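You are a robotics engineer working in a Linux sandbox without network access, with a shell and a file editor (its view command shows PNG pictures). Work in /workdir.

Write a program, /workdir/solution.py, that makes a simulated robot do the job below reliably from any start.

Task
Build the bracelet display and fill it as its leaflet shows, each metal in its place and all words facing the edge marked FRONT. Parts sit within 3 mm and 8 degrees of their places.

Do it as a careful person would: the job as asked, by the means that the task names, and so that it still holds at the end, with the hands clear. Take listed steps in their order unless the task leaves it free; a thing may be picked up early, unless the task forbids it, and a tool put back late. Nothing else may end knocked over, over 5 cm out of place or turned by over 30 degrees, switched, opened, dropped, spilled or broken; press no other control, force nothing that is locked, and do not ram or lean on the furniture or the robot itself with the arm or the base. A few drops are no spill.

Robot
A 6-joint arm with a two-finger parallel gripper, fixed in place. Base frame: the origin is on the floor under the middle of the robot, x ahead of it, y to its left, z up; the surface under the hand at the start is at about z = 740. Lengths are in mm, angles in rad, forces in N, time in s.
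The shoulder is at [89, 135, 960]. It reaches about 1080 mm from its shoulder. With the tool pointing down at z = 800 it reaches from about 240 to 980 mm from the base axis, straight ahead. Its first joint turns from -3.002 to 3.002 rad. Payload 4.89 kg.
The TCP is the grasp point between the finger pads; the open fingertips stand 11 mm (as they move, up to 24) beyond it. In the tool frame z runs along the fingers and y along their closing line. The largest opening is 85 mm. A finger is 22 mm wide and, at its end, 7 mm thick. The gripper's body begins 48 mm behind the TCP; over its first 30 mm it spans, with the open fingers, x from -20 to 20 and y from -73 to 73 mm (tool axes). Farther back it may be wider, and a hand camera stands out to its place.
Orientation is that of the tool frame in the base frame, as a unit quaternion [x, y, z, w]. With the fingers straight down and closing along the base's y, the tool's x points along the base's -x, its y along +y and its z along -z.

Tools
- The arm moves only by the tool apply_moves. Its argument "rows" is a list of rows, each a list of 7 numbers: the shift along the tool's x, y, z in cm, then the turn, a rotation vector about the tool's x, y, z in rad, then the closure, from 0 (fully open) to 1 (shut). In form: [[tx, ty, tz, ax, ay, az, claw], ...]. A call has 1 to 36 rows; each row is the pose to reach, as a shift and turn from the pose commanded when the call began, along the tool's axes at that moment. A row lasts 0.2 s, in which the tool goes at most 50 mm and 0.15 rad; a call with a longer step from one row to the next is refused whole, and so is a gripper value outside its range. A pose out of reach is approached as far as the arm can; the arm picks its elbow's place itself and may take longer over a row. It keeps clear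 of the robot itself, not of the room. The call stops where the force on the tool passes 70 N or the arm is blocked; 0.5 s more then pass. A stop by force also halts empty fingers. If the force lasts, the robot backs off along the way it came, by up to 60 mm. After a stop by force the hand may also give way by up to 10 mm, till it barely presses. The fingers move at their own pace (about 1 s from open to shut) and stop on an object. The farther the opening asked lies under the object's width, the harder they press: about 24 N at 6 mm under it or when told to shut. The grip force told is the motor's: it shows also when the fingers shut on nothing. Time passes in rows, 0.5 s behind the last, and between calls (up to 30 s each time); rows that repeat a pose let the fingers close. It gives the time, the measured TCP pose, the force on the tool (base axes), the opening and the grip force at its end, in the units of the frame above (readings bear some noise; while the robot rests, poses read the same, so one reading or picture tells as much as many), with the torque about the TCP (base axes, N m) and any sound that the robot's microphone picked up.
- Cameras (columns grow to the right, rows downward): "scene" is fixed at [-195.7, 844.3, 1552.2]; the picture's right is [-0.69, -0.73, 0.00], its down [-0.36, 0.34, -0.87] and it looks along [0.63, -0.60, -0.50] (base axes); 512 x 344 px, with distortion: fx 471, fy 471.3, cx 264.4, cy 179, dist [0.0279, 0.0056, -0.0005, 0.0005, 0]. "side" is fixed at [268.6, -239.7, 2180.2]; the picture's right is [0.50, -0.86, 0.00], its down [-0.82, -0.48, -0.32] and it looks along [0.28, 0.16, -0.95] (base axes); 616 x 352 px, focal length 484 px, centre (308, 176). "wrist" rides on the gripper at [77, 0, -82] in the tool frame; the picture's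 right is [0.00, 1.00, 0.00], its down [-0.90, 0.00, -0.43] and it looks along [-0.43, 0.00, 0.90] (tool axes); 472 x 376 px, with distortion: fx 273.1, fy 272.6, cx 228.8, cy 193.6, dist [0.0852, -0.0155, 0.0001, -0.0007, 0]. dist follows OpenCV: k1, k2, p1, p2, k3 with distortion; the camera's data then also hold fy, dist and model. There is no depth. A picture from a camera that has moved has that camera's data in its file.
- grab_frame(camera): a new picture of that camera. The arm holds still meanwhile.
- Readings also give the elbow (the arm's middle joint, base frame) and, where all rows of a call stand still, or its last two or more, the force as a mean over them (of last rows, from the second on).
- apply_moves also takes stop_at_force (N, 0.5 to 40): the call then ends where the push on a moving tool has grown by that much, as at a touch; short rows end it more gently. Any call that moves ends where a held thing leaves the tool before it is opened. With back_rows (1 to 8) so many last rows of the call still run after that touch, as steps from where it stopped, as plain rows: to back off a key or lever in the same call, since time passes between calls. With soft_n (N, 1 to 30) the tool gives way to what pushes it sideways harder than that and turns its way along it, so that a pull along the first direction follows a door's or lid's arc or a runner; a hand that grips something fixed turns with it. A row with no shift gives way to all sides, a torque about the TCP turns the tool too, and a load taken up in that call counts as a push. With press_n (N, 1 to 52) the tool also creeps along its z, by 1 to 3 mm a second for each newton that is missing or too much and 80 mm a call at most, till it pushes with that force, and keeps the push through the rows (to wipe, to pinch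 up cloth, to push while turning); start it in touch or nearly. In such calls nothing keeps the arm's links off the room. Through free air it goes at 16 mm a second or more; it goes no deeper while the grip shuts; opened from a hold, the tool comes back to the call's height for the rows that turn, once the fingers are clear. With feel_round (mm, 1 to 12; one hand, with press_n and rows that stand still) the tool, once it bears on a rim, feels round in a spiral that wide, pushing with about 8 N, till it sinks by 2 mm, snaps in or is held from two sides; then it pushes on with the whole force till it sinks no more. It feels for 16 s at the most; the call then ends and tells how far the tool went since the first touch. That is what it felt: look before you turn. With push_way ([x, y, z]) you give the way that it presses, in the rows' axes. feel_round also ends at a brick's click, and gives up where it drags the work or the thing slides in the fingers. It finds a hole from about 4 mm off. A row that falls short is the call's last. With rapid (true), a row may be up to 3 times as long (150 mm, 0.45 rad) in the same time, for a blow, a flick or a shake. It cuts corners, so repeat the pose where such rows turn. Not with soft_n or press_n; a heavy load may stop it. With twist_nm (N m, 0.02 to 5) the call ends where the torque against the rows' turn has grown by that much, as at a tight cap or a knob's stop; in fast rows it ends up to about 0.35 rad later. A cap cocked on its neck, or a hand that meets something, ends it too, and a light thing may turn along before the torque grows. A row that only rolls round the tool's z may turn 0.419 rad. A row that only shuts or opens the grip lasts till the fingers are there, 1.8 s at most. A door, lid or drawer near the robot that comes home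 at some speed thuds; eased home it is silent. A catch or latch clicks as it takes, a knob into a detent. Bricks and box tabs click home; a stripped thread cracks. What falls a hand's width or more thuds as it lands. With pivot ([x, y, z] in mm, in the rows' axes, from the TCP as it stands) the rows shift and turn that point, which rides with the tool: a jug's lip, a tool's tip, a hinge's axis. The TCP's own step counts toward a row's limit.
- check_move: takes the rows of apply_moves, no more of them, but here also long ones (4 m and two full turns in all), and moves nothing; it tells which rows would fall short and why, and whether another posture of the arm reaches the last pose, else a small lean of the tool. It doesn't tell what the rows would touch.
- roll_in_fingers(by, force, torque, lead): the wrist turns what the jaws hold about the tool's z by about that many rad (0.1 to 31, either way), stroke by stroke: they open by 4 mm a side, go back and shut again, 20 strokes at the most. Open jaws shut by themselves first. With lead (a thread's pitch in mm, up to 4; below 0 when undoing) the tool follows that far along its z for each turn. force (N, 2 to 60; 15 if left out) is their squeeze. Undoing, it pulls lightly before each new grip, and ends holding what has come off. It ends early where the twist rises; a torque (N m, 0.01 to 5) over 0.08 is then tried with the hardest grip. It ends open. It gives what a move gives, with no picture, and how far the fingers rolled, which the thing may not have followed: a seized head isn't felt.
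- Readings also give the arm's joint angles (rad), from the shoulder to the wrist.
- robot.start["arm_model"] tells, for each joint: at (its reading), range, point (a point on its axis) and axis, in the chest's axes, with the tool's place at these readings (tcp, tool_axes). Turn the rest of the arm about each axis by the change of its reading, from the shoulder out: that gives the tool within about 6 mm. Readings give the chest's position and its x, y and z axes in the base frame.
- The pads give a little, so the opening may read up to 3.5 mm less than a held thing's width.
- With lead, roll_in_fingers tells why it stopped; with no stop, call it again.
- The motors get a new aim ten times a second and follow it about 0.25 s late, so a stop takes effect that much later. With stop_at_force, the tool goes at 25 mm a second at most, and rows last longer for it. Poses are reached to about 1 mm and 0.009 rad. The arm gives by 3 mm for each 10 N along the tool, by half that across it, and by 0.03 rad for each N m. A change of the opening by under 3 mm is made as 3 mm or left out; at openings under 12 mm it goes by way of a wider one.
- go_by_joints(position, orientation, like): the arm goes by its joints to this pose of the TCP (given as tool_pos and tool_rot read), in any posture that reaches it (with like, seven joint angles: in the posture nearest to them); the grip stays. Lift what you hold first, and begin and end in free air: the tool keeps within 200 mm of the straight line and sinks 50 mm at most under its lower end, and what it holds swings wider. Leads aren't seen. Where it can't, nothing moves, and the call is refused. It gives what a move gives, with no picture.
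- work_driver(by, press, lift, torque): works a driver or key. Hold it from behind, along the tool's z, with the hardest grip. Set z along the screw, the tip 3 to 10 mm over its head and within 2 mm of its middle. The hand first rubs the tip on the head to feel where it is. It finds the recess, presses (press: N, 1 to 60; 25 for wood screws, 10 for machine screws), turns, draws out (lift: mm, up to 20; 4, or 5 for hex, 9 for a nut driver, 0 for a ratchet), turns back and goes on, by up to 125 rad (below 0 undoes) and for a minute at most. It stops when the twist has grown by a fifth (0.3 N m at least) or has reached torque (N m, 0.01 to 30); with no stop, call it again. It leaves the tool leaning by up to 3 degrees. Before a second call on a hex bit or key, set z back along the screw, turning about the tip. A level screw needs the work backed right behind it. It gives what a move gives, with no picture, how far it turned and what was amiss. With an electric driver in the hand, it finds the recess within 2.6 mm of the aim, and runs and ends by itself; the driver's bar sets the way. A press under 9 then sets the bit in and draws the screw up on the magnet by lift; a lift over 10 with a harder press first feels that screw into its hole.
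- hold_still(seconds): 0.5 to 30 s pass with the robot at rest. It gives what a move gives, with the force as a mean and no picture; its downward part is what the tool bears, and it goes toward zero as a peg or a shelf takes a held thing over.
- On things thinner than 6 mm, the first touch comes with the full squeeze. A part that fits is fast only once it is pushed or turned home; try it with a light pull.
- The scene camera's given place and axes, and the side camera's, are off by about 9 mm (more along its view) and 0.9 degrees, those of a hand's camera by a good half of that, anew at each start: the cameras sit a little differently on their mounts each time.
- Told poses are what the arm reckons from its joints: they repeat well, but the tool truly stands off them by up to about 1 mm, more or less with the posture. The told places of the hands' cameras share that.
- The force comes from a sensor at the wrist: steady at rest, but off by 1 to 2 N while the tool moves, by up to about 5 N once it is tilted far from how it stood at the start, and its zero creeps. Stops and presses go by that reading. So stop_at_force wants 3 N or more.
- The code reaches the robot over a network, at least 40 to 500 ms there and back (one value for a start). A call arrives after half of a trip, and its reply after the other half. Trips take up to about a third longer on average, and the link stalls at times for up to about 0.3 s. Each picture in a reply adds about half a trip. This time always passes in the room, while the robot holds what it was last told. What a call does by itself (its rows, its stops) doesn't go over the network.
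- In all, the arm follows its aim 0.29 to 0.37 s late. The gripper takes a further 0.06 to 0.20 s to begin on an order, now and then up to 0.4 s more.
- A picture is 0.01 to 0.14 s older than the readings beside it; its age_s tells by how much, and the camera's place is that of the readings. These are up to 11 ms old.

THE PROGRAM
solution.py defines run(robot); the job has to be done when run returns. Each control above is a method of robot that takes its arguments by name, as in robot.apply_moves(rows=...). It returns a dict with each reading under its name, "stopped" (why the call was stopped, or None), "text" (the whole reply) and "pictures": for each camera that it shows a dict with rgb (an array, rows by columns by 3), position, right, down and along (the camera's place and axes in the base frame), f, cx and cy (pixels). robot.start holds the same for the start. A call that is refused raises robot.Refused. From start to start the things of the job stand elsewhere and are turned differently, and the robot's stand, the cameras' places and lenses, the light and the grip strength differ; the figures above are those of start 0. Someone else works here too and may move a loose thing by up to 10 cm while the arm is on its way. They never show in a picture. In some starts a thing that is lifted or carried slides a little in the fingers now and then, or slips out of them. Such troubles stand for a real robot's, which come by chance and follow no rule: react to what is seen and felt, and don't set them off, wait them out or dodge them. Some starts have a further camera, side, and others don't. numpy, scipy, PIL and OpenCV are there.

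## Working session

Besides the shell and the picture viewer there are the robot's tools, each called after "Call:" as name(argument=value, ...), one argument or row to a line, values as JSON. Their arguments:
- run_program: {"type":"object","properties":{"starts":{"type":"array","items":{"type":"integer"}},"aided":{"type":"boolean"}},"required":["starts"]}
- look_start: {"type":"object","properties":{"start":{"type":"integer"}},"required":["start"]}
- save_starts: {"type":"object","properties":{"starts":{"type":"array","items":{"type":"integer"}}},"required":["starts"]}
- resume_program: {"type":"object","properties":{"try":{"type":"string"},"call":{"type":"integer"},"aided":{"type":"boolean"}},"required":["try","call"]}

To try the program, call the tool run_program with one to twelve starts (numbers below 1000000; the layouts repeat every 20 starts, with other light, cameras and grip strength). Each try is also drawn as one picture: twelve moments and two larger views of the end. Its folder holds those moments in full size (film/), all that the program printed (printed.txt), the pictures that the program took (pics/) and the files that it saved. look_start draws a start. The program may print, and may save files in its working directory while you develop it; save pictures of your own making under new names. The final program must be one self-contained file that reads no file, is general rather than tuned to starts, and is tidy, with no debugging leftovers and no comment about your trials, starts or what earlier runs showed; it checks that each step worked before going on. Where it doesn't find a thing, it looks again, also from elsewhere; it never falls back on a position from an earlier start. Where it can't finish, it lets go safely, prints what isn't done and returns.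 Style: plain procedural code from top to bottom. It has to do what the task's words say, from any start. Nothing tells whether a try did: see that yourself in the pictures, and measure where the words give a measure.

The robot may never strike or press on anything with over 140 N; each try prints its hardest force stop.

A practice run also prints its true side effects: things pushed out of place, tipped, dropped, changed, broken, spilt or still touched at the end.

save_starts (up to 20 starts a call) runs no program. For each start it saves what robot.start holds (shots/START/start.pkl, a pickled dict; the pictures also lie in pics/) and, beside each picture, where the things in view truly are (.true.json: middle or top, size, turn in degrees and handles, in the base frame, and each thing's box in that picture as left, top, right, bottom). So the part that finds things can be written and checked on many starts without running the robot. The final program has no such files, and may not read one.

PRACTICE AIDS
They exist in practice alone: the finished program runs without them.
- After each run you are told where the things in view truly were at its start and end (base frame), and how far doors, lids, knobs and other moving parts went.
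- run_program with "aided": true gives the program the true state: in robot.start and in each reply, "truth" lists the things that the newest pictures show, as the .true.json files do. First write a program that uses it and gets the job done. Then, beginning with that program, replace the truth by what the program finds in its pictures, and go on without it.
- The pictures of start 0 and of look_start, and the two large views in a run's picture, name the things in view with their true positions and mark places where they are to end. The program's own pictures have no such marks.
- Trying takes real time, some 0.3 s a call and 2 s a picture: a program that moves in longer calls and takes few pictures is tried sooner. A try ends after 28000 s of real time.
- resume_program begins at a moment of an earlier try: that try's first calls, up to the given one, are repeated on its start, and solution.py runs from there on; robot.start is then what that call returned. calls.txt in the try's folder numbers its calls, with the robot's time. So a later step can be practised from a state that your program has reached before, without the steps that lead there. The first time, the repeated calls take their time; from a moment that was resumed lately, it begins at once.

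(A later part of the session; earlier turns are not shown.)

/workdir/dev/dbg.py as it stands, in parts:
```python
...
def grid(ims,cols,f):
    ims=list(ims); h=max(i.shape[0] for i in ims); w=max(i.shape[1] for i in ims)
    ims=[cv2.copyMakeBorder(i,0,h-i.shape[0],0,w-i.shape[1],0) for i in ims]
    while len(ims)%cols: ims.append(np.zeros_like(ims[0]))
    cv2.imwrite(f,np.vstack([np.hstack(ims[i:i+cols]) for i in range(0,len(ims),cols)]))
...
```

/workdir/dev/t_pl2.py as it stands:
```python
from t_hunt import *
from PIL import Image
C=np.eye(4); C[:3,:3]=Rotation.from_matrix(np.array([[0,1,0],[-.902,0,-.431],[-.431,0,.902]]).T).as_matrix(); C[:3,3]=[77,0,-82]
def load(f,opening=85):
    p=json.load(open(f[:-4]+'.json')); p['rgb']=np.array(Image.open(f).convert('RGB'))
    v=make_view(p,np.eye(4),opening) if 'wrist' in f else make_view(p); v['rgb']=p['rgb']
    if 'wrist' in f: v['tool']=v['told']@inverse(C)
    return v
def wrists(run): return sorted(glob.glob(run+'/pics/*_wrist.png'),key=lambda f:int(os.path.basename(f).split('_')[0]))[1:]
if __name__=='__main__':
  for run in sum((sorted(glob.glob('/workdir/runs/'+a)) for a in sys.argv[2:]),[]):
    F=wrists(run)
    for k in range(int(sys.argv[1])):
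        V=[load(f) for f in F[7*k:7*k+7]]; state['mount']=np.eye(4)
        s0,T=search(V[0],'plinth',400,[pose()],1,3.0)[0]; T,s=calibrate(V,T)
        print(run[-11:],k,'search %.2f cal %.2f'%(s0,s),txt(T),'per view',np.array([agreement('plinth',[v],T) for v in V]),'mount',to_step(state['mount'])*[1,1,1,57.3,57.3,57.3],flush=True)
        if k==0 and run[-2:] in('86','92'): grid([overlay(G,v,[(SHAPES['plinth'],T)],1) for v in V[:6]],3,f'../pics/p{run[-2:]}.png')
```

View /workdir/pics/a.png

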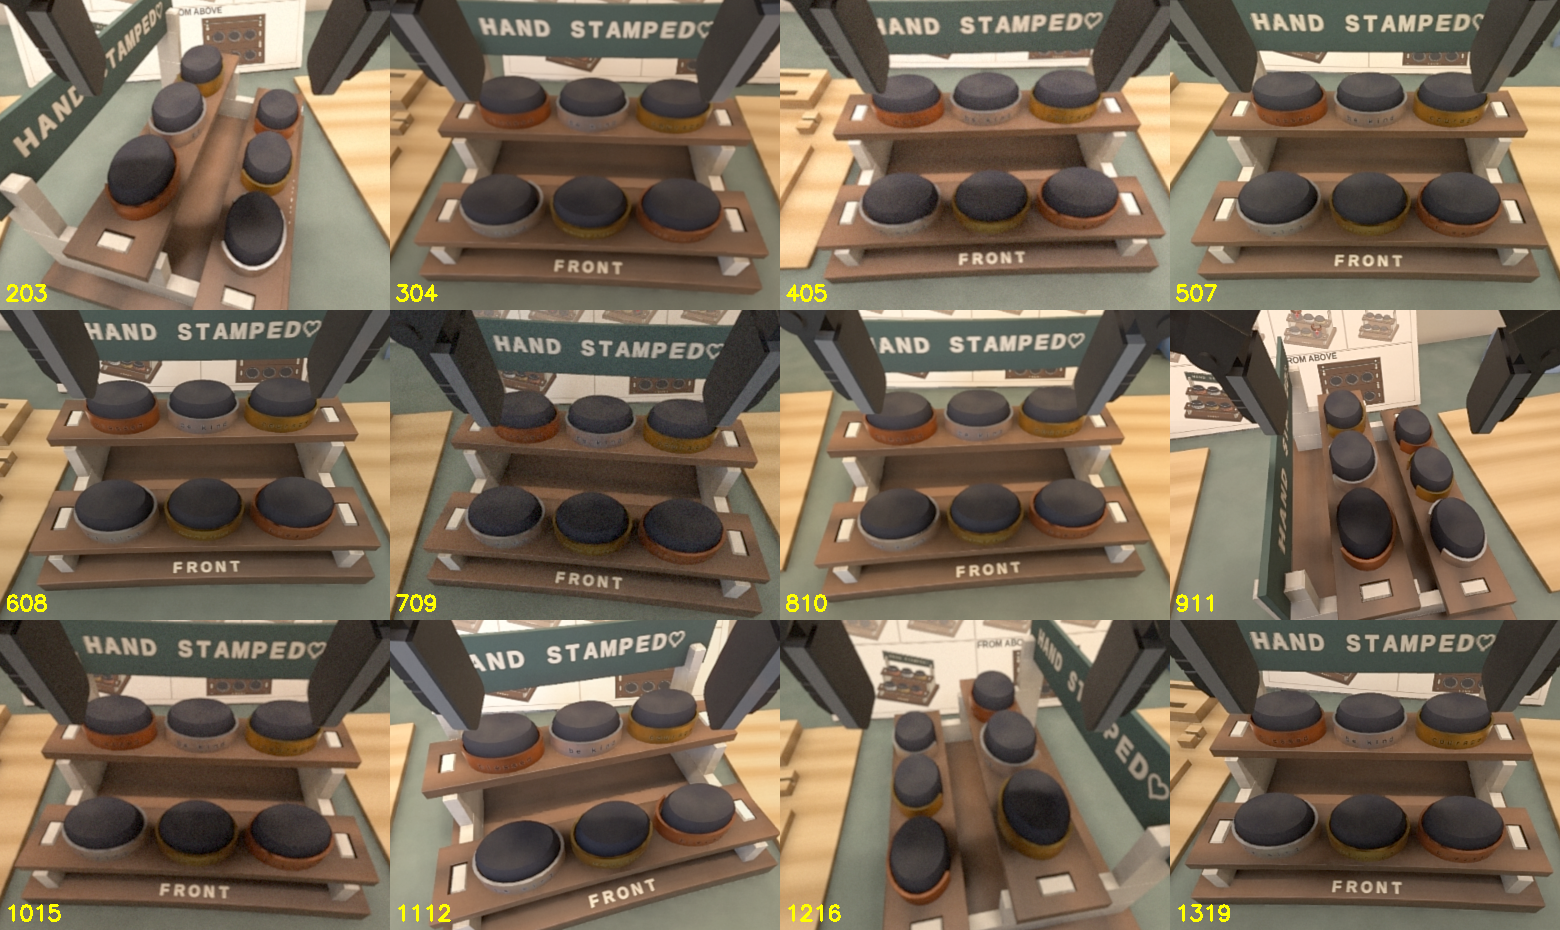

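```bash
cd /workdir/runs/042_start1319; ls . film | head -60; cat printed.txt | tail -40
```

```text
.:
calls.txt
film
film.png
pics
printed.txt
solution.py

film:
00_0s.png
01_54s.png
02_158s.png
03_255s.png
04_398s.png
05_635s.png
06_971s.png
07_1261s.png
08_1558s.png
09_1819s.png
10_2237s.png
11_2756s.png
The step slipped out of the fingers.
The cuff slipped out of the fingers.
The sign slipped out of the fingers.
The display is built and filled.
```

```bash
cd /workdir/dev; cat > t_end2.py <<'E'
from t_pl2 import *
ims=[]
for s in (203,911,1216):
    run='/workdir/runs/042_start%d'%s
    for f in wrists(run)[-4:]:
        im=cv2.imread(f)[::-1,::-1]; im=np.uint8(255*(im/255.)**.7).copy(); cv2.putText(im,str(s),(5,360),0,.7,(0,255,255),2); ims.append(im)
grid(ims,4,'../pics/b.png')
E
python3 t_end2.py; cd /workdir; for r in runs/041_* runs/042_*; do echo -n "$r $(md5sum < $r/solution.py | cut -c1-8) slips=$(grep -c slipped $r/printed.txt) "; tail -1 $r/printed.txt; done; cat runs/04[12]_*/printed.txt | sort | uniq -c; grep -nE "open\(|imwrite|pickle|truth|np\.(save|load)" solution.py
```

```text
runs/041_start100 57628246 slips=1 The display is built and filled.
runs/041_start101 57628246 slips=3 The display is built and filled.
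runs/041_start102 57628246 slips=0 The display is built and filled.
runs/041_start106 57628246 slips=2 The display is built and filled.
runs/041_start86 57628246 slips=0 The display is built and filled.
runs/041_start92 57628246 slips=0 The display is built and filled.
runs/041_start93 57628246 slips=1 The display is built and filled.
runs/041_start94 57628246 slips=1 The display is built and filled.
runs/041_start96 57628246 slips=1 The display is built and filled.
runs/041_start97 57628246 slips=0 The display is built and filled.
runs/041_start98 57628246 slips=0 The display is built and filled.
runs/041_start99 57628246 slips=1 The display is built and filled.
runs/042_start1015 57628246 slips=1 The display is built and filled.
runs/042_start1112 57628246 slips=0 The display is built and filled.
runs/042_start1216 57628246 slips=2 The display is built and filled.
runs/042_start1319 57628246 slips=3 The display is built and filled.
runs/042_start203 57628246 slips=0 The display is built and filled.
runs/042_start304 57628246 slips=1 The display is built and filled.
runs/042_start405 57628246 slips=3 The display is built and filled.
runs/042_start507 57628246 slips=0 The display is built and filled.
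runs/042_start608 57628246 slips=0 The display is built and filled.
runs/042_start709 57628246 slips=1 The display is built and filled.
runs/042_start810 57628246 slips=0 The display is built and filled.
runs/042_start911 57628246 slips=0 The display is built and filled.
      7 The cuff slipped out of the fingers.
     24 The display is built and filled.
      9 The former slipped out of the fingers.
      2 The sign slipped out of the fingers.
      3 The step slipped out of the fingers.
```

View /workdir/pics/b.png

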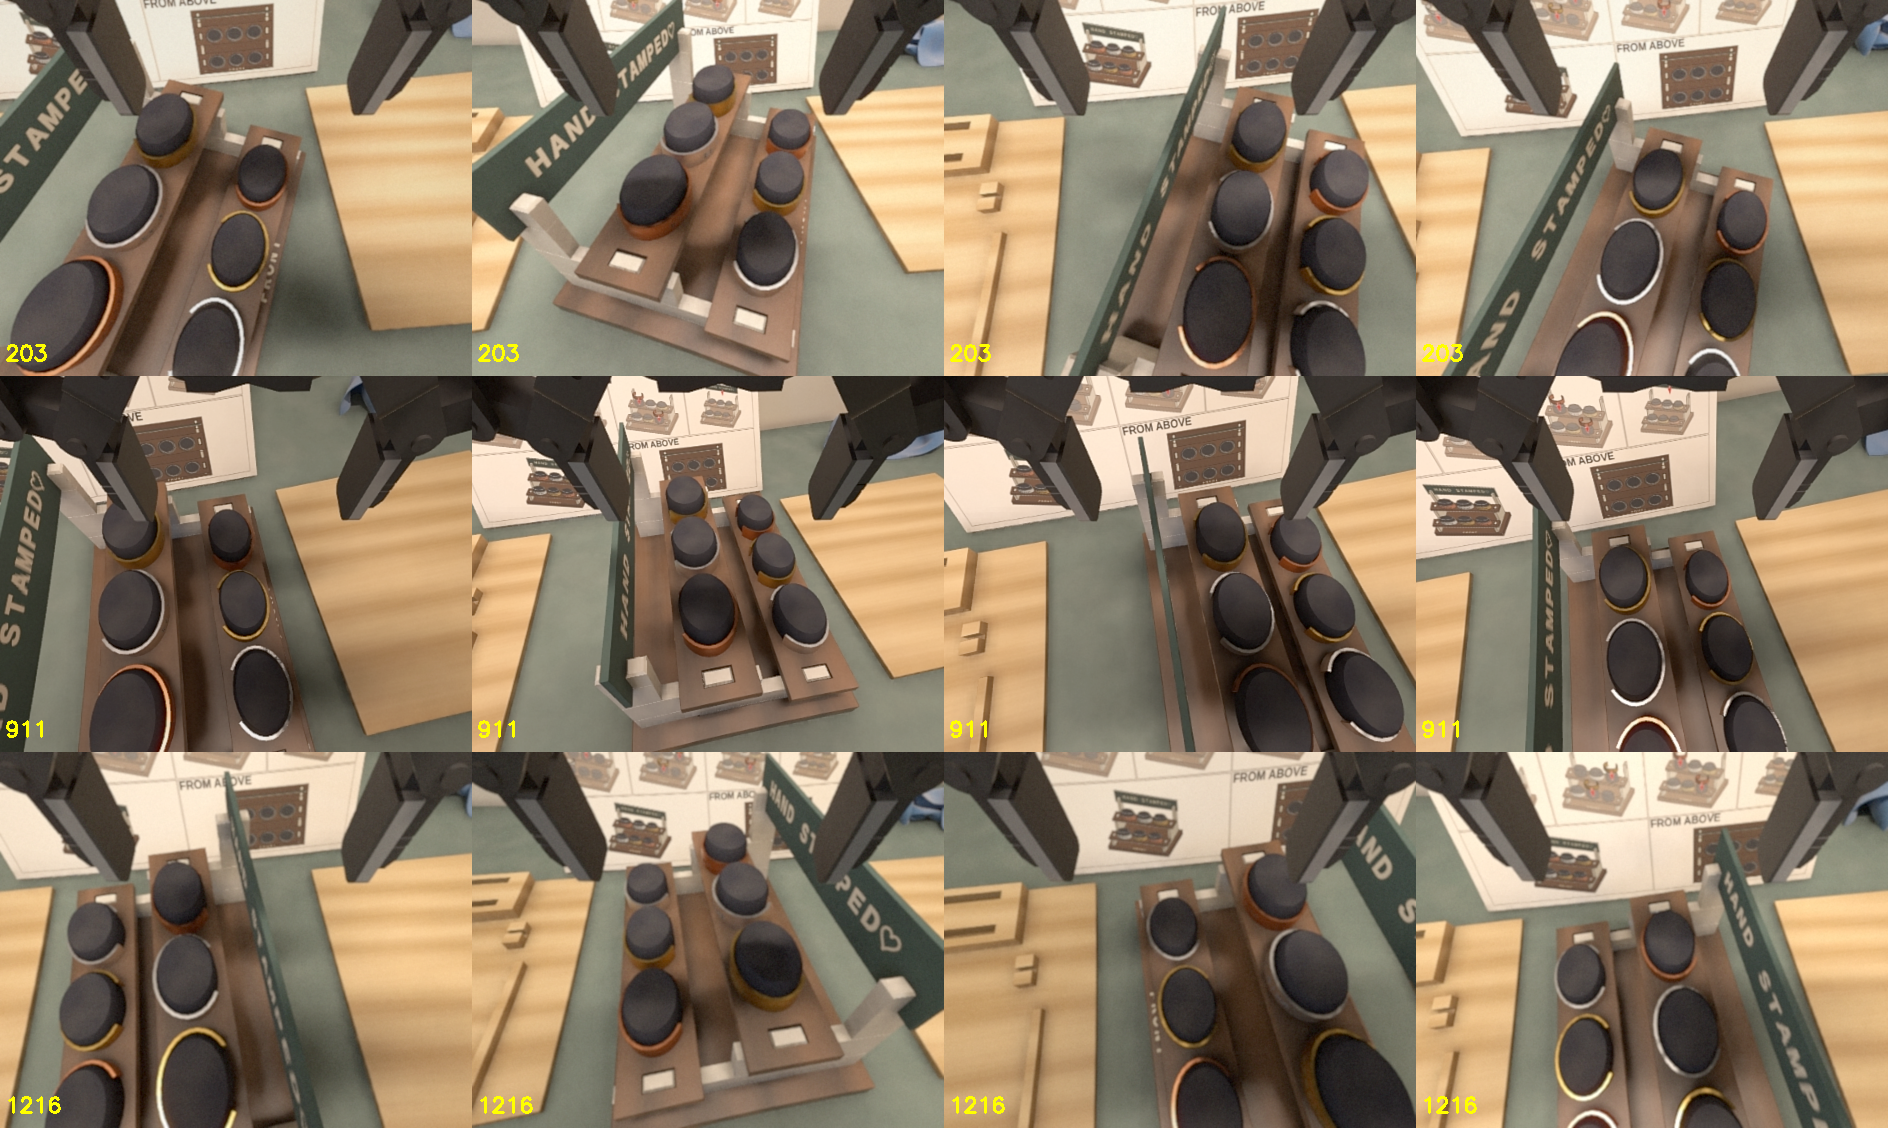

